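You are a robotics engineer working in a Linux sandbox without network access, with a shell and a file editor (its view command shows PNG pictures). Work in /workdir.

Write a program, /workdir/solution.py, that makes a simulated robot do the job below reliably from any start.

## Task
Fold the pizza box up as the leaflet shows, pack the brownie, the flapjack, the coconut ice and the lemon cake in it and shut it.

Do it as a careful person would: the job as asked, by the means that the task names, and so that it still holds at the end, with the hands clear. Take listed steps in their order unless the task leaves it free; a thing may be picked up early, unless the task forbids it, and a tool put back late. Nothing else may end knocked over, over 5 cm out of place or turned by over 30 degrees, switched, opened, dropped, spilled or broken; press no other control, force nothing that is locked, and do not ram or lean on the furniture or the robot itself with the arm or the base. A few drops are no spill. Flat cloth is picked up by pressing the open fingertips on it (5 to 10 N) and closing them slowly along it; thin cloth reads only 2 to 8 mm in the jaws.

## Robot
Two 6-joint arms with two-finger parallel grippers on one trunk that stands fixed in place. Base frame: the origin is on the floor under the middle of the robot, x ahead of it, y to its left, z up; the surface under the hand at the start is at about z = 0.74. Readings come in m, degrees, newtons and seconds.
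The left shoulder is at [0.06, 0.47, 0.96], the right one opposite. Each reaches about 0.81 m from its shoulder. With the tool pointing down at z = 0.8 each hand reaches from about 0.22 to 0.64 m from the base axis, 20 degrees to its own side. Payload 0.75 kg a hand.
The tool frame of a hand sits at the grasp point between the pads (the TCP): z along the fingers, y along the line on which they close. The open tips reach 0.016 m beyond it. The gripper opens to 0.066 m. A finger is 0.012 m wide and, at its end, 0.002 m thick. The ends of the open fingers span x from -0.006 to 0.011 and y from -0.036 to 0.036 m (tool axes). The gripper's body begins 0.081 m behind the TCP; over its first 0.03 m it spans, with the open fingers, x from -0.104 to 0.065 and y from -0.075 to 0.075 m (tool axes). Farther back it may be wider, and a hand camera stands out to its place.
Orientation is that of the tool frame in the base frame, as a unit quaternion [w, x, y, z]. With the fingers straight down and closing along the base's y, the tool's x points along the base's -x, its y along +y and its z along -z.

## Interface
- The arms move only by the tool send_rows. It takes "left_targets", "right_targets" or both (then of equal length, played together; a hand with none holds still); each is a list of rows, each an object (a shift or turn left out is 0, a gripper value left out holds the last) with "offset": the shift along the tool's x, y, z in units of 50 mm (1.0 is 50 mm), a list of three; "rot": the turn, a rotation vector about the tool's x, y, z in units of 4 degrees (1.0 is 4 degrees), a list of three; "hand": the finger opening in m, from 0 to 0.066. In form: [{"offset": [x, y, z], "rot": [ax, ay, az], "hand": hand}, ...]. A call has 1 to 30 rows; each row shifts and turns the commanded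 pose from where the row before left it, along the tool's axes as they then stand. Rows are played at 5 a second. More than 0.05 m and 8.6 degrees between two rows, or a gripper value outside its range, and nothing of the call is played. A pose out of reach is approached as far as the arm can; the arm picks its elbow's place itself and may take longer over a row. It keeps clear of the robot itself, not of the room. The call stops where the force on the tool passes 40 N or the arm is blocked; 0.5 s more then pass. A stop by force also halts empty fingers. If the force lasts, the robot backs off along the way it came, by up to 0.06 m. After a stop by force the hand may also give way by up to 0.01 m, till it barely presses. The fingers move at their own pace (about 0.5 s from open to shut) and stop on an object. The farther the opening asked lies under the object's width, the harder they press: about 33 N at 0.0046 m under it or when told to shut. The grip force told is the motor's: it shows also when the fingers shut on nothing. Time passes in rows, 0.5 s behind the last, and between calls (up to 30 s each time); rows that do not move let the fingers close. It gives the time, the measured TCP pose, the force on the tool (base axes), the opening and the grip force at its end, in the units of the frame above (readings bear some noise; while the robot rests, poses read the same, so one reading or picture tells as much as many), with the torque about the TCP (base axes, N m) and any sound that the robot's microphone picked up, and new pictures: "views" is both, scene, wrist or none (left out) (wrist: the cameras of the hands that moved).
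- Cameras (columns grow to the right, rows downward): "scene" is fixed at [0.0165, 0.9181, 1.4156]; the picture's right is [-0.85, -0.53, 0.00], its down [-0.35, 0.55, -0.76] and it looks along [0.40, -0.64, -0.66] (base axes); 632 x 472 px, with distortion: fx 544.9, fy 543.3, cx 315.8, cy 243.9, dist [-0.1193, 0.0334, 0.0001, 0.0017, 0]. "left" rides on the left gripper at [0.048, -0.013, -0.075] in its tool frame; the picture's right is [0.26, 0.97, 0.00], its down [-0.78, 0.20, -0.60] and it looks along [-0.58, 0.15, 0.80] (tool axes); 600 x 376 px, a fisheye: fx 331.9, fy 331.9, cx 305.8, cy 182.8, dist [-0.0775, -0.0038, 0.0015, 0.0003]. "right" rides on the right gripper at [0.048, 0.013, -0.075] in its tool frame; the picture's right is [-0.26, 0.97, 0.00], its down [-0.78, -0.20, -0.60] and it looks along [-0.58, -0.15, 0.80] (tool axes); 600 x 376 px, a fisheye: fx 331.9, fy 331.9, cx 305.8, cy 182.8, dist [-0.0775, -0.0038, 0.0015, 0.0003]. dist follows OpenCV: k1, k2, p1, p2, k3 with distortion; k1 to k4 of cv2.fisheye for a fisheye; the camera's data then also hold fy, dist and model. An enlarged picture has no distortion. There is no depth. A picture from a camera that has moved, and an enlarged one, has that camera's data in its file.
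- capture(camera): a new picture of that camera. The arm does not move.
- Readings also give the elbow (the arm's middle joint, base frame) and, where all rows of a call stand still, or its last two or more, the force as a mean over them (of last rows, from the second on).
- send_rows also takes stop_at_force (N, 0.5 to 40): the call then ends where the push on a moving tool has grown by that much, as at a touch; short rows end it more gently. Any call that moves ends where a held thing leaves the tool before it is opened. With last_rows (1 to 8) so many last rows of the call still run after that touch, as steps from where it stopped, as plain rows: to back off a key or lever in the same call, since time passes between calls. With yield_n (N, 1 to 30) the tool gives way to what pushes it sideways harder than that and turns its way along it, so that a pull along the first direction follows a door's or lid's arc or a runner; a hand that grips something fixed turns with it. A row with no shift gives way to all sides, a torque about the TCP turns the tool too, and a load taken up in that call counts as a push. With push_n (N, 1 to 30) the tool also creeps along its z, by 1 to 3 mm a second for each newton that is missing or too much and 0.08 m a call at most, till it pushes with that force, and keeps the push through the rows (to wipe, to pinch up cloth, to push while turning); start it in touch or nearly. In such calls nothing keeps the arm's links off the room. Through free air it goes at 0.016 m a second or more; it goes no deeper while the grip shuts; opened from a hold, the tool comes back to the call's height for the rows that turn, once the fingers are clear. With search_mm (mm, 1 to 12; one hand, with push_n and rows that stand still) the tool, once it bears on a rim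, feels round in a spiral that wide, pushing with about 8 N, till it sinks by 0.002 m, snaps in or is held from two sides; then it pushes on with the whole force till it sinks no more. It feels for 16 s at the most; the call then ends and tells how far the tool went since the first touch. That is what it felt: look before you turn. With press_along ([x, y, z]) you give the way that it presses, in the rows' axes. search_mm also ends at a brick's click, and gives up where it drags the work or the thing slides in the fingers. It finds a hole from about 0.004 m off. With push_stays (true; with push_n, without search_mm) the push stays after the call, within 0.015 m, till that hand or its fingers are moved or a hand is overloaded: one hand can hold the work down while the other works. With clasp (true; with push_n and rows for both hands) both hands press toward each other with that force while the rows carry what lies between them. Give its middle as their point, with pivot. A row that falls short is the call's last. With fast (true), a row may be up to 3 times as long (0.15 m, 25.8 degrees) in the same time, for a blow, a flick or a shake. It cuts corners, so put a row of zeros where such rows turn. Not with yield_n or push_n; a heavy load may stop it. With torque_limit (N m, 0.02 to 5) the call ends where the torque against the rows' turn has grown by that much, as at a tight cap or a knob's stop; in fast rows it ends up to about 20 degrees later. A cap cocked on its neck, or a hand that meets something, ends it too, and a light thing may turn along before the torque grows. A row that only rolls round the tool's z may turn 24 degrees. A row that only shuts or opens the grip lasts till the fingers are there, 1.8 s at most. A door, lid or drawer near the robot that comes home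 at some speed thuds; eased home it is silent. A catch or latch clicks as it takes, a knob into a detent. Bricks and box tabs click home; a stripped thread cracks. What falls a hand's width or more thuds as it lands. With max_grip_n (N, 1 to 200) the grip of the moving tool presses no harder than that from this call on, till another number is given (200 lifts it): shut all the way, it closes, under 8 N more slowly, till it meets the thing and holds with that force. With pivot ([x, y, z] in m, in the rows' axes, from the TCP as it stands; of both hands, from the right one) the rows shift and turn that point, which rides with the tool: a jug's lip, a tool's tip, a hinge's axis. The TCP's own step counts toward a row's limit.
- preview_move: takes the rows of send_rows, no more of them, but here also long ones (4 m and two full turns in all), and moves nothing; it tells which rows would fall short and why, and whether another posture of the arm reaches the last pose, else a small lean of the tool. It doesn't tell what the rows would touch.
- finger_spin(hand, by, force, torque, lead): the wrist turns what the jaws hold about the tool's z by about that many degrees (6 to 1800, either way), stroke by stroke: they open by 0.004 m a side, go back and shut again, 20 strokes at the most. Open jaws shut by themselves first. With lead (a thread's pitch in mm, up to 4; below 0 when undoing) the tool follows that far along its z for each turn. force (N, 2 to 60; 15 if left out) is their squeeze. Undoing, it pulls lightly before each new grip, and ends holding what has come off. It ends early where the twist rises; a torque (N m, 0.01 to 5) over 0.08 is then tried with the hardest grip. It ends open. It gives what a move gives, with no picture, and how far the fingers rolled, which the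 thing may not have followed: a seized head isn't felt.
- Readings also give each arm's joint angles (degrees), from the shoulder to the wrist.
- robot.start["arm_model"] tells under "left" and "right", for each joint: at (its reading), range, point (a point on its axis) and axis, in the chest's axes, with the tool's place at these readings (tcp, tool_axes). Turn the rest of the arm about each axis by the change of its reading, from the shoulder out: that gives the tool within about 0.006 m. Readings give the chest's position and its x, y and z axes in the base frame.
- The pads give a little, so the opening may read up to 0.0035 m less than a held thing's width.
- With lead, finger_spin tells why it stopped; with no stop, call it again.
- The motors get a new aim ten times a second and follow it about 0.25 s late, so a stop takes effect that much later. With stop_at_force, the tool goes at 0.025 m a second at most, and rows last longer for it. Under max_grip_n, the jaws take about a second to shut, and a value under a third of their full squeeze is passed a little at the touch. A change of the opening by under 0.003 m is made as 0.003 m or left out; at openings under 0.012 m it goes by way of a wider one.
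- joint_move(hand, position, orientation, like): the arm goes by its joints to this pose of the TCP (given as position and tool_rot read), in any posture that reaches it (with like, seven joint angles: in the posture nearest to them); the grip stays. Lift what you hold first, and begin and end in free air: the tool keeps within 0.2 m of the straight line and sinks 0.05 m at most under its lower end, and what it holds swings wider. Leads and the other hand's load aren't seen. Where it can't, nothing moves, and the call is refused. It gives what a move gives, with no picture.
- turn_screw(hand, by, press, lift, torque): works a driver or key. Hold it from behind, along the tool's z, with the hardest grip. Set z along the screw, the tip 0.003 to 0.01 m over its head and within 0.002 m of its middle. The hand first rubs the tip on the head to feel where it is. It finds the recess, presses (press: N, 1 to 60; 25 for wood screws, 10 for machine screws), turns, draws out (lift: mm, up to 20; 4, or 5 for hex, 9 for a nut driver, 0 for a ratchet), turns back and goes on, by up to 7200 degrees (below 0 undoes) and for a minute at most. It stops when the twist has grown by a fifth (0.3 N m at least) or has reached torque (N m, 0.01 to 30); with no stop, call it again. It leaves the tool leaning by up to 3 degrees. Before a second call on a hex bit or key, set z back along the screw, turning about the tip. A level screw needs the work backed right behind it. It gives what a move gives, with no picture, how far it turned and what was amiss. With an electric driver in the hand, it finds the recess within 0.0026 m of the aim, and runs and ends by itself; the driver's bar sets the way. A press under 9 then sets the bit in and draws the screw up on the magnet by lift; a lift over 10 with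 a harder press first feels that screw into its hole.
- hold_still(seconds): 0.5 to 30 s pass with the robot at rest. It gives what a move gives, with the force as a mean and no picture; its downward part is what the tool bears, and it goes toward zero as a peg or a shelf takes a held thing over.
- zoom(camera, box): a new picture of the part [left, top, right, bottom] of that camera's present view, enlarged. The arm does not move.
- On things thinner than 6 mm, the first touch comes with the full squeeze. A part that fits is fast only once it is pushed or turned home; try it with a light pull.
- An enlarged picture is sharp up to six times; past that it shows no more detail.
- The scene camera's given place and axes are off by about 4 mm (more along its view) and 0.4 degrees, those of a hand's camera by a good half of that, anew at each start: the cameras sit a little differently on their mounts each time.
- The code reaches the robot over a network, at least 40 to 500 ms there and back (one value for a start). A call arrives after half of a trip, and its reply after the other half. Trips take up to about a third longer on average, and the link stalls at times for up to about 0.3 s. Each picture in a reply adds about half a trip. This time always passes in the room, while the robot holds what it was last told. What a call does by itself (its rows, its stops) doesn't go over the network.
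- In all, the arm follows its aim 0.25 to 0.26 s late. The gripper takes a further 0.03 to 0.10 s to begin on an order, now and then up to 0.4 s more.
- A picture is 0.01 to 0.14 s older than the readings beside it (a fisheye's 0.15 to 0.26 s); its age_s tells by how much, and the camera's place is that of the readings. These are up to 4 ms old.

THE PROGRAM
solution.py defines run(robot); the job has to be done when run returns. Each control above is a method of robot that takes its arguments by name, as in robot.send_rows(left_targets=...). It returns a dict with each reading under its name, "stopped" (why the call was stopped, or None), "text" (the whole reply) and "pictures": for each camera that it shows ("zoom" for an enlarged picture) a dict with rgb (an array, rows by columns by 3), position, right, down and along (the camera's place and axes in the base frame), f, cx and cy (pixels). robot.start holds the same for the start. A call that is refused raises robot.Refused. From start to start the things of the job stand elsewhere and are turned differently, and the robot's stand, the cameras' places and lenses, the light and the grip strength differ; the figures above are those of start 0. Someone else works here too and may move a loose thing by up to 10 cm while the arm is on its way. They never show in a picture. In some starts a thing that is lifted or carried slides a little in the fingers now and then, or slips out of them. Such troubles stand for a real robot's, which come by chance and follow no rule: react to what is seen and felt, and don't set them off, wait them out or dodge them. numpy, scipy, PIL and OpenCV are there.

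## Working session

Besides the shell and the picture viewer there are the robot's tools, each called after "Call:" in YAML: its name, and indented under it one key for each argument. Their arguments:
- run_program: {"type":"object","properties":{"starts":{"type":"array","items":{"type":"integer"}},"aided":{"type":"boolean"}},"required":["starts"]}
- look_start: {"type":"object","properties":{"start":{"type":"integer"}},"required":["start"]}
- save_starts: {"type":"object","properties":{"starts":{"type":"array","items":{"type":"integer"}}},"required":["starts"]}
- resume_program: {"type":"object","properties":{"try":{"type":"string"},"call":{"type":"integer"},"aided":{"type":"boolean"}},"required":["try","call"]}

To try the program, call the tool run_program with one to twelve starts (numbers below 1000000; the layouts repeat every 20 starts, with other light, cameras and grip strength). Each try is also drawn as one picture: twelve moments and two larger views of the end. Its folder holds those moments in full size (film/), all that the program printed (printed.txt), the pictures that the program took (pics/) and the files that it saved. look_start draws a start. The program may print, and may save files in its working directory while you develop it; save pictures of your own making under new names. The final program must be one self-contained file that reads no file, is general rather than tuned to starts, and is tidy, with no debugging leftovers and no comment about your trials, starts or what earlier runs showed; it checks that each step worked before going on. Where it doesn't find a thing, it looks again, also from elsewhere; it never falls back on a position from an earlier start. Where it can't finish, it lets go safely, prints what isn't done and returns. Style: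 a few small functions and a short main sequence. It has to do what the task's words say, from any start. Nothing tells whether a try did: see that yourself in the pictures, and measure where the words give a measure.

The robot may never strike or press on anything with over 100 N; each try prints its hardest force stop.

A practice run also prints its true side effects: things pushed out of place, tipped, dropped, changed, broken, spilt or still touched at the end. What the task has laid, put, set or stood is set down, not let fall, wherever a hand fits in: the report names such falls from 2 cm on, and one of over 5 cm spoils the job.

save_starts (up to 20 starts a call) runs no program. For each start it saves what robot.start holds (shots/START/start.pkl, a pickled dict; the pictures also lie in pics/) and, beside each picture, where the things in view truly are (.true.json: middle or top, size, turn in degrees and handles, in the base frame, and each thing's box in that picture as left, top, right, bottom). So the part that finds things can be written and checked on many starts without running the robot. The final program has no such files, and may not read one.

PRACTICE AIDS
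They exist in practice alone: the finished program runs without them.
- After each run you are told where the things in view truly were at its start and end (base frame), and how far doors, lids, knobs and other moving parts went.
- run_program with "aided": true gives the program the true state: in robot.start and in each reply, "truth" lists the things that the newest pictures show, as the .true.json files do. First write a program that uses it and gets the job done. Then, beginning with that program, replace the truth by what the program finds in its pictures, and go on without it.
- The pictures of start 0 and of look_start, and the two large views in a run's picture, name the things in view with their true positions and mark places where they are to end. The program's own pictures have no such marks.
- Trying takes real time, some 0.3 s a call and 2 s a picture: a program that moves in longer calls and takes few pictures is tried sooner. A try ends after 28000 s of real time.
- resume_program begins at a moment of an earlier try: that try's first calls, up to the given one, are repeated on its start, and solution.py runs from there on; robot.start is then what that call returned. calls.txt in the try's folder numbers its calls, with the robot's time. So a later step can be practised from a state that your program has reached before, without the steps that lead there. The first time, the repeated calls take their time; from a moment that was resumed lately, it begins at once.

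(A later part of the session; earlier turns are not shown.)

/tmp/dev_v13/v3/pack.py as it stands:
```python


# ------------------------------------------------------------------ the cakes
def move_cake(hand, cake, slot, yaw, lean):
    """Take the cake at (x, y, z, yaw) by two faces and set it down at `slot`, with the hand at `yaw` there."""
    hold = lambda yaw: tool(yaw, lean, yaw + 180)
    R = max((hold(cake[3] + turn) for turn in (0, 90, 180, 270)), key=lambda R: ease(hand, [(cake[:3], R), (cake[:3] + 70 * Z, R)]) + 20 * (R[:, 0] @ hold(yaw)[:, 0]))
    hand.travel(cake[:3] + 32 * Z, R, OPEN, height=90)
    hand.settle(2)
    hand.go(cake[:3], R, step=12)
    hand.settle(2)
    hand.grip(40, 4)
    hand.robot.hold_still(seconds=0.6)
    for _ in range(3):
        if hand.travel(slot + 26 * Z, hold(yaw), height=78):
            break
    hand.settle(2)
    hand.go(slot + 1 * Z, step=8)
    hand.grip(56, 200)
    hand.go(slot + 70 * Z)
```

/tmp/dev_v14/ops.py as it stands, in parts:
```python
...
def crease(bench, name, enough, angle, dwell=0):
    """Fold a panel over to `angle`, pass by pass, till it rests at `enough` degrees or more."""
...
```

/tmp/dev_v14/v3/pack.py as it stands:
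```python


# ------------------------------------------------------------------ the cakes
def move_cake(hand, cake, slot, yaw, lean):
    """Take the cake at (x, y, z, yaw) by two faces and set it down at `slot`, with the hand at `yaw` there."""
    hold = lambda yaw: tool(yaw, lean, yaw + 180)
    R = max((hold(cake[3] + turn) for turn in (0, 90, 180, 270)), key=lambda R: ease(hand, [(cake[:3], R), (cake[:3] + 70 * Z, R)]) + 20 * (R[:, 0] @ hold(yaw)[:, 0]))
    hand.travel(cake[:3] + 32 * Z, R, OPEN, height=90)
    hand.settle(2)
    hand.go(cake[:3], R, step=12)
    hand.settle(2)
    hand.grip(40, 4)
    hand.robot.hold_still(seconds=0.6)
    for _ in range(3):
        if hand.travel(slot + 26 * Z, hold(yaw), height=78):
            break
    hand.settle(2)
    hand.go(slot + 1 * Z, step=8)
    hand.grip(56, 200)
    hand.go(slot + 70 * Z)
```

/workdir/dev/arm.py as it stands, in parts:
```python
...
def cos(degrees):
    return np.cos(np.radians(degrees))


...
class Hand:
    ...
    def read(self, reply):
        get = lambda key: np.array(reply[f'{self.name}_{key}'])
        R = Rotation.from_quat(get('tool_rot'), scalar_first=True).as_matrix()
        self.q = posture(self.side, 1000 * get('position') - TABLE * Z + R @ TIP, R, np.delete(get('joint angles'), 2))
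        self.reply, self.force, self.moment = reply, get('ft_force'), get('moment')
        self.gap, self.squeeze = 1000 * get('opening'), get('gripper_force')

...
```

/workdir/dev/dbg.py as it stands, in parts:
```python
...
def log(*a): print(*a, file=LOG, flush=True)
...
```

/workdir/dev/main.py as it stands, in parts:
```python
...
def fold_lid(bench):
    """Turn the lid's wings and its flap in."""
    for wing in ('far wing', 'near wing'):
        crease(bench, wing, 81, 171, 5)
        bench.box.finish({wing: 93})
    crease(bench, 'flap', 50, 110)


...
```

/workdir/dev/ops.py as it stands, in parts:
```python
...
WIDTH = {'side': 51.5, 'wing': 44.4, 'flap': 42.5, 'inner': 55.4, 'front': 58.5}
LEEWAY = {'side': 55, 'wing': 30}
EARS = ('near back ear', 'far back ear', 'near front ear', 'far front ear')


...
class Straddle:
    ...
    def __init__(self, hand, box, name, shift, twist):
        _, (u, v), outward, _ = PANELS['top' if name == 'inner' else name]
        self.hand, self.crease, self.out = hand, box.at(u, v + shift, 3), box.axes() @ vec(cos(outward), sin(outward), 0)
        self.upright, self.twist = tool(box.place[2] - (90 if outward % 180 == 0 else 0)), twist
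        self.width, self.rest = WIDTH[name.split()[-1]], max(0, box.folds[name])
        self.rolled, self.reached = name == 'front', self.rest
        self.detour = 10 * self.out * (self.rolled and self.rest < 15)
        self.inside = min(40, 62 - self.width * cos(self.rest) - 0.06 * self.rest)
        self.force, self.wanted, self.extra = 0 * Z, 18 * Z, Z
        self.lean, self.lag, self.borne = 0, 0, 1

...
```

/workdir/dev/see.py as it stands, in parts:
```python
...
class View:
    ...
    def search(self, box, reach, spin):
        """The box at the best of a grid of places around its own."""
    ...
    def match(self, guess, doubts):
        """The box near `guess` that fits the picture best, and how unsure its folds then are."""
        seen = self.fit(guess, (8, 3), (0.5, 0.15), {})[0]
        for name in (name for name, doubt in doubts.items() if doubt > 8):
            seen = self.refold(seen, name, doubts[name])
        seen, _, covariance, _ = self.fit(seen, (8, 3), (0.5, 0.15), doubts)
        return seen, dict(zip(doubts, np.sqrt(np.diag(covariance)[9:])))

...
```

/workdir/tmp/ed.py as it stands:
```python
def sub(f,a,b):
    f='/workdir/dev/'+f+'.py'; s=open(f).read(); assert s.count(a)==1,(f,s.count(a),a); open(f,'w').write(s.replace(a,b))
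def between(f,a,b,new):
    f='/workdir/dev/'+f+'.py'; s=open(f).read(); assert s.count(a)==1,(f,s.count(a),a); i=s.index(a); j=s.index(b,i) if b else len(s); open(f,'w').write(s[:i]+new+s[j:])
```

```bash
cd /workdir; cat > tmp/wings2.py <<'E'
import glob,re,os
for d in sorted(glob.glob('runs/0[78][4689]*_start*')):
    f=d+'/log.txt'
    if not os.path.exists(f): continue
    t=open(f).read().split('\n')
    sub=None; out={'far wing':[], 'near wing':[]}
    for l in t:
        if l.startswith('-- '): sub=l[3:].strip()
        if l.startswith('--- '): sub=None
        if sub in out:
            k='fw' if sub=='far wing' else 'nw'
            if 'reached' in l: out[sub].append('['+l.split('reached')[1].strip().replace(' from ','<')+']')
            if ' seen ' in l[:10]:
                m=re.search(k+r'=(-?\d+(\([+-]\d+\))?)',l)
                if m and int(re.match(r'-?\d+',m.group(1)).group())>55: out[sub].append(m.group(1))
                last=re.search(r'fw=(-?\d+)',l)
    if out['near wing']: print(d[5:], ' '.join(out['far wing']), '||', ' '.join(out['near wing']), '| fw', last.group(1))
E
python3 tmp/wings2.py | cut -c1-200; grep -n "abs(.*) *> *[0-9]" dev/dbg.py | head
```

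```text
076_start179 [45<0] [160<22] 90 || [45<0] [101<21] [168<37] 89(-4) | fw 90
076_start204 [22<0] [48<4] [159<22] 90 || [45<0] [98<22] [164<45] 96 | fw 90
076_start207 [22<0] [47<2] [157<25] 92 || [45<0] [89<23] [166<48] 96 | fw 92
076_start213 [45<0] [156<17] 91 || [45<0] [85<20] [162<36] 93 | fw 91
076_start215 [45<0] [101<19] [163<40] 94 || [0<0] [1<1] [45<0] [81<20] [146<35] 85 | fw 94
076_start216 [45<0] [155<19] 92 || [45<0] [96<21] 60 [169<57] 99 | fw 86
076_start220 [45<0] [158<25] 91 || [45<0] [100<25] [164<44] 96 | fw 91
076_start221 [0<0] [37<0] [155<21] 92 || [45<0] [88<20] [167<52] 97 | fw 92
076_start222 [45<0] [105<18] [164<47] 97 || [45<0] [86<22] [164<45] 95 | fw 97
076_start223 [28<0] [80<7] [162<41] 96 || [28<0] [84<14] [162<39] 96 | fw 95
076_start225 [45<0] [157<18] 91 || [37<0] [90<16] [165<41] 92 | fw 91
076_start226 [28<0] [82<12] [161<37] 94 || [0<0] [28<0] [87<13] [164<45] 96 | fw 93
084_start230 [15<0] [46<2] [155<21] 92 || [45<0] [94<21] 60 [169<58] 99(-4) | fw 87
084_start231 [28<0] [77<11] [165<49] 98 || [28<0] [83<13] [162<39] 93 | fw 97
084_start232 [22<0] [46<1] [158<19] 90 || [45<0] [165<23] 88 | fw 90
084_start233 [15<0] [46<1] [158<21] 91 || [45<0] [96<22] 60 [169<58] 100 | fw 84
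084_start234 [37<0] [91<18] [162<41] 95 || [45<0] [102<22] [164<38] 92 | fw 95
084_start235 [15<0] [45<0] [156<20] 91 || [45<0] [158<23] 91 | fw 91
084_start237 [45<0] [159<17] 90 || [0<0] [9<0] [45<0] [93<20] [164<43] 95 | fw 89
084_start238 [22<0] [48<3] [160<27] 91 || [45<0] [94<21] [165<41] 92 | fw 90
084_start242 [22<0] [47<3] [160<27] 91 || [0<0] [45<0] [83<21] [167<34] 89 | fw 91
084_start243 [45<0] [100<17] [163<43] 97 || [45<0] [90<22] [167<52] 98 | fw 90
084_start248 [22<0] [46<2] [156<23] 92 || [45<0] [95<21] [164<43] 94 | fw 92
084_start249 [45<0] [157<22] 91 || [45<0] [98<23] [165<46] 96 | fw 91
088_start114 [45<0] [105<24] [167<52] 100 || [45<0] [97<20] [164<44] 95 | fw 100
088_start118 [45<0] [158<16] 90 || [45<0] [91<21] [167<51] 98 | fw 89
088_start130 [22<0] [48<3] [160<24] 90 || [45<0] [97<21] [163<40] 93 | fw 90
088_start144 [22<0] [47<2] [163<28] 90 || [45<0] [96<22] [165<46] 96 | fw 89
088_start242 [45<0] [157<20] 91 || [45<0] [82<20] [165<42] 93 | fw 91
088_start319 [45<0] [158<20] 91 || [45<0] [96<21] 58 [168<56] 98(-4) | fw 89
088_start325 [45<0] [84<19] [163<42] 94 || [45<0] [98<23] 57 [169<56] 99(-4) | fw 86
088_start328 [45<0] [159<18] 90 || [45<0] [98<23] [167<53] 97 | fw 89
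088_start329 [37<0] [90<12] [164<47] 96 || [37<0] [85<15] [147<40] 94 | fw 96
088_start331 [45<0] [155<21] 92 || [37<0] [91<18] [164<41] 94 | fw 92
088_start333 [45<0] [156<18] 91 || [45<0] [159<22] 91 | fw 91
088_start337 [0<0] [22<0] [46<2] [159<24] 91 || [45<0] [85<23] [164<45] 94 | fw 91
089_start118 [45<0] [161<21] 89 || [45<0] [98<22] [164<44] 96 | fw 89
089_start130 [28<0] [88<8] [159<35] 95 || [45<0] [160<24] 90 | fw 95
089_start242 [45<0] [156<20] 92 || [0<0] [45<0] [98<21] [163<42] 94 | fw 92
089_start319 [45<0] [156<21] 92 || [45<0] [98<21] [163<41] 94 | fw 92
089_start325 [45<0] [156<18] 92 || [45<0] [159<24] 91 | fw 92
089_start331 [9<0] [45<0] [156<22] 92 || [45<0] [174<21] 76 76 [169<74] 99(-5) | fw 80
089_start337 [9<0] [-1<0] [45<0] [158<19] 91 || [0<0] [45<0] [158<21] 91 | fw 90
089_start341 [37<0] [85<12] [161<38] 94 || [45<0] [162<21] 88 | fw 94
089_start343 [45<0] [154<21] 95 || [45<0] [160<23] 90 | fw 95
089_start346 [28<0] [85<8] [163<40] 94 || [45<0] [72<22] [162<34] 93 | fw 93
089_start347 [45<0] [157<15] 91 || [45<0] [92<24] [168<54] 98 | fw 91
089_start352 [0<0] [45<0] [155<18] 92 || [45<0] [99<23] [163<43] 94 | fw 92
26:        if abs(v - SHOWN.get(k, 0)) > 1.5: s += f' {SHORT[k]}={v:.0f}'; SHOWN[k] = v
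72:    folds = ' '.join(f'{SHORT[k]}={t.folds[k]:.0f}' + (f'({box.folds[k] - t.folds[k]:+.0f})' if abs(box.folds[k] - t.folds[k]) > 3.5 else '') for k in NAMES if abs(t.folds[k]) > 1 or abs(box.folds[k]) > 1) if t else \
```

```bash
cd /workdir/tmp; cat > e.py <<'E'
from ed import *
sub('ops',"""LEEWAY = {'side': 55, 'wing': 30}
""","""LEEWAY = {'side': 55, 'wing': 30}
PIN_REACH = {'wing': 27}    # pinning farther in than this, the leaning gripper would bend the other wing
""")
sub('ops',"self.inside = min(40, 62 - self.width * cos(self.rest) - 0.06 * self.rest)","self.inside = min(PIN_REACH.get(name.split()[-1], 40), 62 - self.width * cos(self.rest) - 0.06 * self.rest)")
sub('lid',"crease(bench, wing, 81, 171, 5)","crease(bench, wing, 83, 171, 5)")
E
python3 e.py; cd ..; grep -n "crease(bench, wing" dev/*.py; cat mk.sh; cat dev/cake.py dev/cal.py
```

```text
dev/main.py:16:        crease(bench, wing, 81, 171, 5)
#!/bin/bash
# mk.sh [extra dev files]: the program, plus e.g. "dbg e1"
cd /workdir; out=""; for f in arm see cake cal room ops lid pack main "$@"; do out="$out dev/$f.py"; done; cat $out > solution.py; python3 -m py_compile solution.py; date
# ------------------------------------------------------------------ seeing the cakes
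CAKE, THICK, SLAB, FLOOR = 48, 22, 8, 3
# name: least and greatest hue, least chroma, least red, and how far down from its top the cake has that colour
COLOURS = {'brownie': (10, 48, 0.17, 45, THICK), 'flapjack': (52, 78, 0.47, 80, THICK),
           'coconut ice': (-55, 10, 0.1, 80, THICK / 2), 'lemon cake': (69, 115, 0.12, 90, THICK)}


def cake_evidence(view, name, glare):
    """1 where the picture has the cake's colour, -1 where it has another, 0 where it is dark, `glare` where it is burnt out."""
    red, green, blue = np.moveaxis(np.log(view.rgb + 8), 2, 0)
    hue, chroma = atan(green - blue, red - green), np.hypot(green - blue, red - green)
    low, high, least_chroma, least_red, _ = COLOURS[name]
    darkest, burnt = view.picture['rgb'].min(2), view.picture['rgb'][..., 1] > 251
    coloured = (low < hue) & (hue < high) & (chroma > least_chroma * (1 - 0.6 * burnt)) & (view.rgb[..., 0] > least_red)
    return np.select([coloured & (darkest < 248), darkest >= 215, view.rgb[..., 1] > 90], [1.0, glare, -1.0])


def find_cake(views, name, middle, reach, base=SLAB, glare=0):
    """The best square of the cake's colour within reach of `middle`: (x, y, height of its middle, yaw), and its match."""
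    cell = 1 + (reach > 100)
    steps = np.arange(-reach - 40, reach + 40.1, cell)
    grid = np.stack(np.meshgrid(middle[0] + steps, middle[1] + steps, [base + THICK], indexing='ij'), -1)[:, :, 0]
    some, both, count = 0, 0, 0.2
    for view in views:
        evidence, weight = cake_evidence(view, name, glare), (view.eye[2] / norm(grid - view.eye)) ** 4
        top, foot = (view.sample(evidence, view.project(grid - depth * Z)) for depth in (0, COLOURS[name][-1]))
        some, both = some + weight * (top + foot) / 2, both + weight * np.clip(top, 0, 1) * np.clip(foot, 0, 1)
        count = count + weight * (abs(top) + abs(foot) > 0)
    patch, best = np.mgrid[-40:41:cell, -40:41:cell, :1][..., 0].T.swapaxes(0, 1), (-np.inf,)
    mean_over = lambda mask, image: cv2.filter2D(image / count, -1, mask / mask.sum(), borderType=cv2.BORDER_CONSTANT)
    too_far = norm(grid[..., :2] - middle[:2]) > reach
    for yaw in np.arange(0, 90, 1.5 * cell):
        out = abs(patch @ rot(Z, yaw)).max(2) - CAKE / 2
        inside, around = np.clip(0.5 - out / cell, 0, 1), np.clip(0.5 - (out - 5) / cell, 0, 1)
        match = mean_over(inside, some) - mean_over(around - inside, both) - too_far
        best = max(best, (match.max(), *grid.reshape(-1, 3)[match.argmax(), :2], base + THICK / 2, yaw))
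    return vec(*best[1:]), best[0]


def find_cakes(views):
    """The four cakes, sought round the one that shows best, and how well they match on average."""
    surest = max((find_cake(views, name, (430, -150), 260) for name in list(COLOURS)[:3]), key=lambda found: found[1])[0]
    found = {name: find_cake(views, name, surest, 150) for name in COLOURS}
    return {name: cake for name, (cake, _) in found.items()}, np.mean([match for _, match in found.values()])


# ------------------------------------------------------------------ calibration
# Viewpoints: x and y from the box's middle, z, then yaw, lean and the direction of the lean.
SURVEY = {'left': [(-100, 110, 170, 0, 0, 0), (-40, 220, 130, -90, 0, 0), (-10, 320, 150, -120, 20, 90),
                   (-50, 100, 120, -90, 35, 0), (20, 100, 120, -90, 35, 180), (-50, 0, 130, 0, 30, 90),
                   (-50, 40, 130, 90, 10, 90), (-50, 200, 140, 90, 30, 90), (-80, 260, 140, 0, 25, -90)],
          'right': [(-80, -250, 200, 60, 10, -110), (-40, -260, 130, 90, 0, 0), (-80, -170, 130, 0, 30, -90),
                    (-50, -150, 130, -90, 40, -110), (0, -220, 150, 130, 20, 180), (-120, -220, 140, 45, 20, 0)]}
LEAFLET_SLOPE = 0.36


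def look_from(hand, box, p, R):
    """Look from p or near it: within reach, and no farther out than the blank shows the table to be clear."""
    points = p + hull(OPEN) @ R.T
    p[0] = max(240, p[0] - max(0, np.max(points[:, 0] - LEAFLET_SLOPE * points[:, 2]) - max(450, box.place[0] + 100)))
    spots = np.linspace(p, vec(min(p[0], 330), 380 * hand.side, p[2]), 20)
    hand.travel(spots[np.minimum(slack(posture(hand.side, spots, R)), 6).argmax()], R, OPEN)
    return hand.look().balance()


def sighting(view, box):
    """The camera's pose in the box frame, measured in one picture of the flat blank, with its covariance."""
    _, nudge, covariance, support = view.fit(box, (0.01, 0.01), (20, 5), {})
    pivot, R = view.eye + view.axes @ vec(0, 30, 100) + nudge[:3], rot(nudge[3:]) @ view.axes
    noise = covariance[3:9, 3:9] + np.diag(np.repeat([0.9, 0.2], 3) ** 2)
    B = box.axes()
    return view, (pivot - box.at(0, 0)) @ B, B.T @ R, np.linalg.inv(np.linalg.cholesky(noise)), support


def adjust(hands, box, sightings):
    """Find the joint offsets, camera mounts and box place that explain the sightings; returns their misfits."""
    def misfits(x):
        B, errors = rot(Z, x[2]), []
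        for view, pivot, R, whiten, _ in sightings:
            eye, axes = view.hand.camera(view.q, *x[3:].reshape(2, 2, 6)[hands.index(view.hand)])
            shift = B @ pivot + vec(*x[:2], 0) - eye - axes @ vec(0, 30, 100)
            errors.append(whiten @ np.r_[shift, rotvec(B @ R @ axes.T)])
        return np.reshape(errors, (-1, 6))

    sd = np.tile(np.repeat([2.5, 2.5, 0.3], (6, 3, 3)), 2)
    x = np.r_[box.place, np.ravel([(hand.offsets, hand.mount_error) for hand in hands])]
    x = least_squares(lambda x: np.r_[misfits(x).ravel(), x[3:] / sd], x, loss='soft_l1', f_scale=2, ftol=1e-4).x
    box.place = x[:3]
    for hand, (offsets, mount_error) in zip(hands, x[3:].reshape(2, 2, 6)):
        hand.offsets, hand.mount_error = offsets, mount_error
    return norm(misfits(x))


def calibrate(hands):
    """Find the flat blank and use it as a target for both arms and their cameras; returns it and the pictures."""
    for y in (240, 140, 340):
        for hand in hands:
            hand.offsets, hand.mount_error = np.zeros(6), np.zeros(6)
        hands[0].travel(vec(270, y, 260), tool(0), OPEN)
        views, sightings, misfits = [hands[0].look().balance()], [], vec()
        box = views[0].search(Box((350, 200, 0)), 200, 45)
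        for hand in hands:
            for x, y, z, *attitude in SURVEY[hand.name]:
                with suppress(Stopped):
                    views.append(look_from(hand, box, box.at(0, 0) + (x, y, z), tool(*attitude)))
                    best = max((sighting(views[-1], seen) for seen in (box, views[-1].search(box, 50, 9))), key=lambda s: s[-1])
                    sightings += [best] * int(best[-1] > 40)
                    misfits = adjust(hands, box, sightings)
            hand.park()
        if np.sum(misfits < 6) >= 13:
            return box, views
    raise Trouble('the flat box is not to be seen clearly')

Traceback (most recent call last):
  File "/workdir/tmp/e.py", line 7, in <module>
    sub('lid',"crease(bench, wing, 81, 171, 5)","crease(bench, wing, 83, 171, 5)")
    ~~~^^^^^^^^^^^^^^^^^^^^^^^^^^^^^^^^^^^^^^^^^^^^^^^^^^^^^^^^^^^^^^^^^^^^^^^^^^^
  File "/workdir/tmp/ed.py", line 2, in sub
    f='/workdir/dev/'+f+'.py'; s=open(f).read(); assert s.count(a)==1,(f,s.count(a),a); open(f,'w').write(s.replace(a,b))
                                                        ^^^^^^^^^^^^^
AssertionError: ('/workdir/dev/lid.py', 0, 'crease(bench, wing, 81, 171, 5)')
```

```bash
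cd /workdir; cat dev/pack.py
```

```text
# ------------------------------------------------------------------ the cakes
SLOTS = ((33, 31), (-33, 31), (33, -29), (-33, -29))
INSIDE = (0, 60)
SHUT_ON_CAKE = 36
QUARTERS = vec(90, 0, 180, -90)
LOOKOUTS = ((330, -170, 0), (400, -300, 60), (420, -100, -70), (260, -260, 0), (300, -40, -50), (300, -360, 50))


def survey(bench):
    """Calibrate the arms on the flat blank, find the cakes and map the table."""
    bench.right.park()
    bench.box, views = calibrate([bench.left, bench.right])
    for view in views:
        view.develop()
    for i, (x, y, yaw) in enumerate(LOOKOUTS):
        with suppress(Stopped):
            bench.right.travel(vec(x, y, 220), tool(yaw), OPEN)
        views.append(bench.right.look())
        if i >= 2:
            bench.cakes, match = find_cakes([view for view in views if view.hand is bench.right])
            if match > 0.55 - 0.06 * i:
                bench.table = Table(views, bench.box, bench.cakes.values())
                bench.left.table_end = bench.right.table_end = np.interp(bench.box.place[1], YS, bench.table.far)
                return
    raise Trouble('the cakes are not to be seen clearly')


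def cake_grips(hand, cake, lean):
    """The four ways to stand at a cake at (x, y, z, yaw) with the fingers on two of its faces."""
    return {(hand, lean, i): [(hand, [(vec(*cake[:2], z), tool(yaw, lean, yaw + 180), OPEN, FREE) for z in (80, cake[2])])]
            for i, yaw in enumerate(cake[3] + QUARTERS)}


def transfers(bench, cake, slot):
    """The ways to set a cake down in a slot, for the hands and leans that can also pick it up."""
    reach = {(hand, lean): bench.room(cake_grips(hand, cake, lean)) for hand in (bench.right, bench.left) for lean in (24, 12, 30)}
    return {key: way for (hand, lean), room in reach.items() if room >= min(3, max(reach.values()))
            for key, way in cake_grips(hand, np.r_[bench.box.at(*slot, FLOOR + THICK / 2), bench.box.place[2]], lean).items()}


def make_room(bench, slots):
    """While the box is empty, slide it to where every cake can be set down in the preferred way."""
    preferred = lambda name: next(iter(transfers(bench, bench.cakes[name], slots[name]).values()))
    try:
        bench.prepare(lambda: {0: [part for name in slots for part in preferred(name)]}, *INSIDE)
    except Stopped:
        bench.withdraw()


def spread(points, middle, yaw):
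    """Half the side of the square round `middle`, turned by `yaw`, that goes through each point."""
    return abs((points - middle) @ rot(Z, yaw))[..., :2].max(-1)


def in_box(box, cake):
    return spread(cake[:3], box.at(0, 0), box.place[2]) < 62


def finger_room(bench, name, yaw):
    """How far the open fingers at a cake are from the box's walls and from the other cakes."""
    tips = bench.cakes[name][:3] + np.outer((-35, 35), vec(-sin(yaw), cos(yaw), 0))
    return np.min([abs(spread(tips, bench.box.at(0, 0), bench.box.place[2]) - 88) - 15,
                   *(spread(tips, cake[:3], cake[3]) - CAKE / 2 for other, cake in bench.cakes.items() if other != name)])


def footing(bench, cake):
    """The height of what a cake lies on: the slab, the table, the box's floor or the cakes that are packed."""
    if not in_box(bench.box, cake):
        return SLAB * (bench.table.off_slab(cake) < 0)
    nearest = min((spread(cake[:3], bench.box.at(*slot), bench.box.place[2]) for slot in bench.filled), default=np.inf)
    return FLOOR + np.interp(nearest, (34, 44), (THICK, 0))


def locate(bench, view, name, middle, reach):
    """A cake's place and match in one view. On the box's bare floor, only a cake is pale enough to burn out."""
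    glare = lambda place: 0.7 * (footing(bench, place) == FLOOR)
    rough, _ = find_cake([view], name, middle, reach, middle[2] - THICK / 2, glare(middle) * (reach < CAKE))
    return find_cake([view], name, rough, 20, footing(bench, rough), glare(rough))


def spot(bench, hand, name, middle, reach=150):
    """Look for a cake round `middle`, more closely if it shows poorly, and note its place; tells whether it is seen."""
    view = hand.look()
    cake, match = locate(bench, view, name, middle, reach)
    if match < 0.45:
        closer = locate(bench, view.enlarged(middle[:3]), name, middle, reach)
        cake, match = max((cake, match), closer, key=lambda found: found[1])
    if match > 0.25:
        bench.cakes[name] = cake
    return match > 0.25


def seek(bench, name, middle):
    """Search the slab, the box and the table round `middle` for a cake that is not where it was."""
    bench.left.park()
    for x, y, yaw in ((*(middle[:2] - (30, 60)), 60), (bench.box.place[0] - 30, -60, 90), *LOOKOUTS):
        with suppress(Stopped):
            bench.right.travel(vec(x, y, 170), tool(yaw), OPEN)
            if spot(bench, bench.right, name, middle):
                return
    raise Trouble(f'the {name} is not to be seen')


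def holds_cake(hand):
    """Empty fingers shut as far as they were told, with no force."""
    return hand.gap < 52 and (hand.gap > SHUT_ON_CAKE + 2 or hand.squeeze > 1.5)


def take(bench, hand, lean, name):
    """Line the hand up over a cake, checking by eye, and grip it gently; returns the pose in which it was gripped."""
    cake = bench.cakes[name]
    rooms = bench.rooms(cake_grips(hand, cake, lean), bench.box.place[None])[:, 0]
    yaw = cake[3] + QUARTERS[np.minimum(rooms, [finger_room(bench, name, yaw) for yaw in cake[3] + QUARTERS]).argmax()]
    hand.travel(cake[:3] + 28 * Z, tool(yaw, lean, yaw + 180), OPEN)
    for _ in range(4):
        hand.settle(2)
        aimed = cake
        if not spot(bench, hand, name, aimed):
            seek(bench, name, aimed)
            break
        cake = bench.cakes[name]
        shift, turn = norm(cake[:2] - aimed[:2]), (cake[3] - yaw + 45) % 90 - 45
        if shift > 25:
            break
        p, R, yaw = cake[:3], tool(yaw + turn, lean, yaw + turn + 180), yaw + turn
        hand.go(p + 28 * Z, R)
        if shift < 6 and abs(turn) < 8:
            hand.go(p, R, step=12)
            hand.grip(SHUT_ON_CAKE, 3)
            hand.play([(hand.aim, None, FREE)] * 2)
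            if holds_cake(hand):
                return p, R
            break
    raise Stopped(f'the {name} is not in the fingers')


def release(hand, p, R):
    """Set the cake down at p and lift the fingers clear."""
    hand.go(p + Z, R, step=8)
    hand.grip(56, 200)
    hand.go(p + 30 * Z, R)


def box_print(bench):
    """For each point on the box's edges, 1 if the scene camera sees card there, -1 if it sees the table, else 0."""
    c = bench.robot.capture(camera='scene')['pictures']['scene']
    d = ((bench.box.edges(Z)[0] + TABLE * Z) / 1000 - c['position']) @ np.transpose([c['right'], c['down'], c['along']])
    pixels = d[:, :2] / d[:, 2:] * c['f'] + (c['cx'], c['cy'])
    contrast = ndimage.map_coordinates(c['rgb'] @ vec(1, 0, -1), pixels.T[::-1], order=1)
    return np.sign(contrast) * (abs(contrast) > 22)


def pack_cake(bench, name, slot):
    """Carry a cake to its slot, again if it slips out or ends elsewhere.

    If the way is blocked or the box is moved meanwhile, the cake is put back first."""
    box = bench.box
    options = lambda: transfers(bench, bench.cakes[name], slot)

    def done():
        bench.inspect(*INSIDE)
        cake = bench.cakes[name]
        return in_box(box, cake) and spread(cake[:3], box.at(*slot), box.place[2]) < 20 + 10 * bench.stops

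    def step():
        hand, lean, i = bench.prepare(options, *INSIDE)
        p, R = options()[hand, lean, i][0][1][1][:2]
        hand.other.park()
        before = box_print(bench)
        source = take(bench, hand, lean, name)
        try:
            hand.travel(p + 64 * Z, R, height=78)
            hand.settle(2)
            if np.sum(before * box_print(bench) < 0) > 30:
                raise Stopped('the box has been moved')
        except Stopped:
            hand.travel(source[0] + 20 * Z, source[1], height=78)
            release(hand, *source)
            raise
        if not holds_cake(hand):
            seek(bench, name, (p + source[0]) / 2)
            return
        release(hand, p, R)
        hand.go(p + 85 * Z + 38 * R[:, 0], R, OPEN)
        if not spot(bench, hand, name, p, 40):
            seek(bench, name, p)

    bench.persist(f'the {name} is not in the box', done, step, 6)
    bench.filled.append(slot)
```

```bash
cd /workdir/tmp; cat > e.py <<'E'
from ed import *
sub('main',"crease(bench, wing, 81, 171, 5)","crease(bench, wing, 83, 171, 5)")
E
python3 e.py; cd ..; grep -n "PIN_REACH" dev/*.py; ./mk.sh; grep -n "open(\|pickle\|truth\|print(" solution.py; wc solution.py; python3 -m pyflakes solution.py 2>&1 | head; rm -rf /tmp/dev_v15; cp -r dev /tmp/dev_v15; cp solution.py /tmp/solution_090.py
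```

```text
dev/ops.py:4:PIN_REACH = {'wing': 27}    # pinning farther in than this, the leaning gripper would bend the other wing
dev/ops.py:23:        self.inside = min(PIN_REACH.get(name.split()[-1], 40), 62 - self.width * cos(self.rest) - 0.06 * self.rest)
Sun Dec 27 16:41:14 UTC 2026
1511:def box_print(bench):
1536:        before = box_print(bench)
1541:            if np.sum(before * box_print(bench) < 0) > 30:
1596:            print(f'Giving up: {trouble}. Not done:', ', '.join(rest.__name__.replace('_', ' ') for rest in STEPS[i:]))
 1598 10412 79172 solution.py
python3.13: No module named pyflakes
```

Call:
run_program:
  starts: [360,361,362,363,364,365,366,367,368,369,370,371]

```text
start 360: the program ran to its end; ended at 1619 s after 974 calls; force stops 0; side effects: none; picture: runs/090_start360/film.png
truly, at the start (base frame, m): pizza box middle [0.404, 0.283, 0.741], turned -12.0 degrees; brownie middle [0.478, -0.174, 0.759], turned -91.0 degrees; pizza box inside top [0.404, 0.285, 0.743], turned -12.0 degrees; flapjack middle [0.479, -0.088, 0.759], turned -89.0 degrees; coconut ice middle [0.378, -0.174, 0.759], turned -87.0 degrees; lemon cake middle [0.379, -0.088, 0.759], turned -90.0 degrees; pizza box front wall middle [0.38, 0.168, 0.741], turned to -0.0 degrees (shut 90.0, open 0.0); pizza box wall top middle [0.374, 0.14, 0.741], turned to -0.0 degrees (shut 90.0, open 0.0); pizza box inner wall middle [0.368, 0.112, 0.741], turned to 0.0 degrees (shut 90.0, open 0.0); pizza box left front ear middle [0.27, 0.191, 0.741], turned to -0.0 degrees (shut 90.0, open 0.0); square cake slab middle [0.428, -0.131, 0.744], turned -90.0 degrees; pizza box right front ear middle [0.49, 0.146, 0.741], turned to -0.0 degrees (shut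 90.0, open 0.0); pizza box left side middle [0.294, 0.306, 0.741], turned to 0.0 degrees (shut 90.0, open 0.0); pizza box right side middle [0.514, 0.261, 0.741], turned to 0.0 degrees (shut 90.0, open 0.0); pizza box back wall middle [0.428, 0.398, 0.741], turned to -0.0 degrees (shut 90.0, open 0.0); pizza box left back ear middle [0.318, 0.42, 0.741], turned to 0.0 degrees (shut 90.0, open 0.0)
truly, at the end (base frame, m): pizza box middle [0.318, 0.052, 0.741], turned -1.0 degrees; feeding bottle middle [0.49, -0.63, 0.793], turned -90.0 degrees; pizza box back wall middle [0.321, 0.144, 0.767], turned to 87.7 degrees (shut 90.0, open 0.0); square cake slab middle [0.428, -0.131, 0.744], turned -90.0 degrees; feeding bottle middle [0.49, -0.72, 0.793], turned -110.0 degrees; pizza box wall top middle [0.316, -0.037, 0.793], turned to 75.9 degrees (shut 90.0, open 0.0); pizza box front wall middle [0.316, -0.04, 0.767], turned to 89.6 degrees (shut 90.0, open 0.0); pizza box lid middle [0.318, 0.059, 0.79], turned to 93.8 degrees (shut 90.0, open 0.0); pizza box inner wall middle [0.316, -0.033, 0.769], turned to 103.0 degrees (shut 90.0, open 0.0); pizza box lid flap middle [0.316, -0.029, 0.767], turned to 86.0 degrees (shut 90.0, open 0.0); pizza box left lid wing middle [0.238, 0.058, 0.77], turned to 94.2 degrees (shut 90.0, open 0.0); pizza box left side middle [0.231, 0.054, 0.767], turned to 89.5 degrees (shut 90.0, open 0.0)
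truly, parts that move: pizza box front wall turns from 90 (shut) to 0 (open) degrees: -0 at the start, -1.7 to 93.7 on the way, 89.6 at the end; pizza box wall top turns from 90 (shut) to 0 (open) degrees: -0 at the start, -0.2 to 79.8 on the way, 75.9 at the end; pizza box inner wall turns from 90 (shut) to 0 (open) degrees: 0 at the start, -0.3 to 144.6 on the way, 103 at the end; pizza box left front ear turns from 90 (shut) to 0 (open) degrees: -0 at the start, -0.9 to 141.4 on the way, 89.6 at the end; pizza box right front ear turns from 90 (shut) to 0 (open) degrees: -0 at the start, -2.7 to 140.1 on the way, 89.6 at the end; pizza box left side turns from 90 (shut) to 0 (open) degrees: 0 at the start, 0 to 134.1 on the way, 89.5 at the end; pizza box right side turns from 90 (shut) to 0 (open) degrees: 0 at the start, 0 to 134.7 on the way, 89.5 at the end; pizza box back wall turns from 90 (shut) to 0 (open) degrees: -0 at the start, -0.7 to 90.7 on the way, 87.7 at the end

start 361: the program ran to its end; ended at 1669 s after 1119 calls; force stops 0; side effects: none; picture: runs/090_start361/film.png
truly, at the start (base frame, m): pizza box middle [0.352, 0.281, 0.741], turned -17.0 degrees; brownie middle [0.522, -0.01, 0.759], turned 0.0 degrees; pizza box inside top [0.353, 0.283, 0.743], turned -17.0 degrees; flapjack middle [0.436, -0.011, 0.759], turned 2.0 degrees; coconut ice middle [0.523, -0.11, 0.759], turned 4.0 degrees; lemon cake middle [0.437, -0.111, 0.759], turned 1.0 degrees; square cake slab middle [0.48, -0.061, 0.744], turned 1.0 degrees; pizza box right back ear middle [0.493, 0.361, 0.741], turned to 0.0 degrees (shut 90.0, open 0.0); pizza box right side middle [0.46, 0.249, 0.741], turned to 0.0 degrees (shut 90.0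, open 0.0); pizza box back wall middle [0.386, 0.393, 0.741], turned to -0.0 degrees (shut 90.0, open 0.0); pizza box inner wall middle [0.302, 0.114, 0.741], turned to 0.0 degrees (shut 90.0, open 0.0); leaflet middle [0.671, 0.273, 0.873], turned -89.0 degrees; pizza box wall top middle [0.31, 0.141, 0.741], turned to -0.0 degrees (shut 90.0, open 0.0); pizza box right front ear middle [0.426, 0.136, 0.741], turned to -0.0 degrees (shut 90.0, open 0.0); pizza box right lid wing middle [0.517, 0.475, 0.741], turned to 0.0 degrees (shut 90.0, open 0.0); pizza box lid middle [0.418, 0.501, 0.741], turned to 0.0 degrees (shut 90.0, open 0.0)
truly, at the end (base frame, m): pizza box middle [0.327, 0.102, 0.741], turned -20.0 degrees; flapjack middle [0.367, 0.12, 0.754], turned 159.0 degrees; lemon cake middle [0.349, 0.063, 0.754], turned -20.0 degrees; feeding bottle middle [0.44, -0.58, 0.793], turned -90.0 degrees; feeding bottle middle [0.44, -0.67, 0.793], turned -110.0 degrees; pizza box back wall middle [0.359, 0.189, 0.767], turned to 87.7 degrees (shut 90.0, open 0.0); pizza box left side middle [0.246, 0.132, 0.767], turned to 90.3 degrees (shut 90.0, open 0.0); pizza box lid middle [0.329, 0.109, 0.79], turned to 94.2 degrees (shut 90.0, open 0.0); feeding bottle middle [0.44, -0.76, 0.793], turned -70.0 degrees; square cake slab middle [0.477, -0.092, 0.744], turned 12.0 degrees; pizza box right lid wing middle [0.403, 0.078, 0.77], turned to 94.8 degrees (shut 90.0, open 0.0); pizza box right side middle [0.408, 0.072, 0.767], turned to 89.5 degrees (shut 90.0, open 0.0)
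truly, parts that move: pizza box right back ear turns from 90 (shut) to 0 (open) degrees: 0 at the start, -8.9 to 163.7 on the way, 89.8 at the end; pizza box right side turns from 90 (shut) to 0 (open) degrees: 0 at the start, 0 to 138.9 on the way, 89.5 at the end; pizza box back wall turns from 90 (shut) to 0 (open) degrees: -0 at the start, -0.6 to 90.7 on the way, 87.7 at the end; pizza box inner wall turns from 90 (shut) to 0 (open) degrees: 0 at the start, -0.3 to 154.7 on the way, 106.3 at the end; pizza box wall top turns from 90 (shut) to 0 (open) degrees: -0 at the start, -0.2 to 80.1 on the way, 73.9 at the end; pizza box right front ear turns from 90 (shut) to 0 (open) degrees: -0 at the start, -8.9 to 140.3 on the way, 89.6 at the end; pizza box right lid wing turns from 90 (shut) to 0 (open) degrees: 0 at the start, 0 to 161.2 on the way, 94.8 at the end; pizza box lid turns from 90 (shut) to 0 (open) degrees: 0 at the start, -0.1 to 94.2 on the way, 94.2 at the end

start 362: the program ran to its end; ended at 1880 s after 986 calls; force stops 0; side effects: none; picture: runs/090_start362/film.png
truly, at the start (base frame, m): pizza box middle [0.401, 0.159, 0.742], turned -8.0 degrees; brownie middle [0.351, -0.092, 0.759], turned 58.0 degrees; pizza box inside top [0.401, 0.161, 0.743], turned -8.0 degrees; flapjack middle [0.306, -0.165, 0.759], turned 60.0 degrees; coconut ice middle [0.436, -0.144, 0.759], turned 62.0 degrees; lemon cake middle [0.391, -0.218, 0.759], turned 59.0 degrees; square cake slab middle [0.371, -0.155, 0.744], turned 58.0 degrees; pizza box inner wall middle [0.378, -0.014, 0.742], turned to 0.0 degrees (shut 90.0, open 0.0); pizza box left front ear middle [0.274, 0.058, 0.742], turned to 0.0 degrees (shut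 90.0, open 0.0); pizza box wall top middle [0.382, 0.014, 0.742], turned to -0.0 degrees (shut 90.0, open 0.0); pizza box left side middle [0.29, 0.174, 0.742], turned to -0.0 degrees (shut 90.0, open 0.0); pizza box front wall middle [0.386, 0.043, 0.742], turned to -0.0 degrees (shut 90.0, open 0.0); pizza box right front ear middle [0.497, 0.028, 0.742], turned to 0.0 degrees (shut 90.0, open 0.0); pizza box left back ear middle [0.306, 0.29, 0.742], turned to 0.0 degrees (shut 90.0, open 0.0); pizza box back wall middle [0.417, 0.276, 0.742], turned to 0.0 degrees (shut 90.0, open 0.0); pizza box right side middle [0.512, 0.144, 0.742], turned to 0.0 degrees (shut 90.0, open 0.0)
truly, at the end (base frame, m): pizza box middle [0.317, 0.08, 0.741], turned -17.0 degrees; square cake slab middle [0.371, -0.155, 0.744], turned 59.0 degrees; feeding bottle middle [0.44, -0.68, 0.793], turned -90.0 degrees; pizza box back wall middle [0.344, 0.169, 0.767], turned to 87.7 degrees (shut 90.0, open 0.0); pizza box left lid wing middle [0.241, 0.108, 0.769], turned to 93.5 degrees (shut 90.0, open 0.0); pizza box left side middle [0.234, 0.106, 0.767], turned to 89.6 degrees (shut 90.0, open 0.0); pizza box lid middle [0.319, 0.087, 0.789], turned to 94.5 degrees (shut 90.0, open 0.0); feeding bottle middle [0.44, -0.77, 0.793], turned -110.0 degrees; pizza box wall top middle [0.291, -0.004, 0.793], turned to 76.2 degrees (shut 90.0, open 0.0); pizza box front wall middle [0.29, -0.007, 0.767], turned to 89.7 degrees (shut 90.0, open 0.0)
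truly, parts that move: pizza box inner wall turns from 90 (shut) to 0 (open) degrees: 0 at the start, -0.3 to 146.5 on the way, 104.1 at the end; pizza box left front ear turns from 90 (shut) to 0 (open) degrees: 0 at the start, -3.6 to 141.9 on the way, 89.6 at the end; pizza box wall top turns from 90 (shut) to 0 (open) degrees: -0 at the start, -0.2 to 80.9 on the way, 76.2 at the end; pizza box left side turns from 90 (shut) to 0 (open) degrees: -0 at the start, -0 to 134.8 on the way, 89.6 at the end; pizza box front wall turns from 90 (shut) to 0 (open) degrees: -0 at the start, -1.9 to 90.6 on the way, 89.7 at the end; pizza box right front ear turns from 90 (shut) to 0 (open) degrees: 0 at the start, -8.1 to 140.1 on the way, 89.6 at the end; pizza box left back ear turns from 90 (shut) to 0 (open) degrees: 0 at the start, -2.7 to 163 on the way, 89.8 at the end; pizza box back wall turns from 90 (shut) to 0 (open) degrees: 0 at the start, -0.8 to 90.7 on the way, 87.7 at the end

start 363: the program ran to its end; ended at 1495 s after 991 calls; force stops 1, the hardest at 40 N; side effects: none; picture: runs/090_start363/film.png
truly, at the start (base frame, m): pizza box middle [0.483, 0.297, 0.741], turned 21.0 degrees; brownie middle [0.426, -0.059, 0.759], turned 72.0 degrees; pizza box inside top [0.482, 0.298, 0.743], turned 21.0 degrees; flapjack middle [0.399, -0.14, 0.759], turned 73.0 degrees; coconut ice middle [0.521, -0.089, 0.759], turned 76.0 degrees; lemon cake middle [0.495, -0.171, 0.759], turned 72.0 degrees; pizza box left front ear middle [0.419, 0.147, 0.741], turned to -0.0 degrees (shut 90.0, open 0.0); pizza box left side middle [0.378, 0.257, 0.741], turned to 0.0 degrees (shut 90.0, open 0.0); pizza box front wall middle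 [0.524, 0.187, 0.741], turned to -0.0 degrees (shut 90.0, open 0.0); pizza box wall top middle [0.534, 0.16, 0.741], turned to -0.0 degrees (shut 90.0, open 0.0); pizza box inner wall middle [0.544, 0.133, 0.741], turned to 0.0 degrees (shut 90.0, open 0.0); pizza box left back ear middle [0.337, 0.367, 0.741], turned to 0.0 degrees (shut 90.0, open 0.0); pizza box back wall middle [0.442, 0.407, 0.741], turned to -0.0 degrees (shut 90.0, open 0.0); square cake slab middle [0.46, -0.115, 0.744], turned 72.0 degrees; pizza box right front ear middle [0.629, 0.226, 0.741], turned to -0.0 degrees (shut 90.0, open 0.0); pizza box right side middle [0.588, 0.336, 0.741], turned to 0.0 degrees (shut 90.0, open 0.0)
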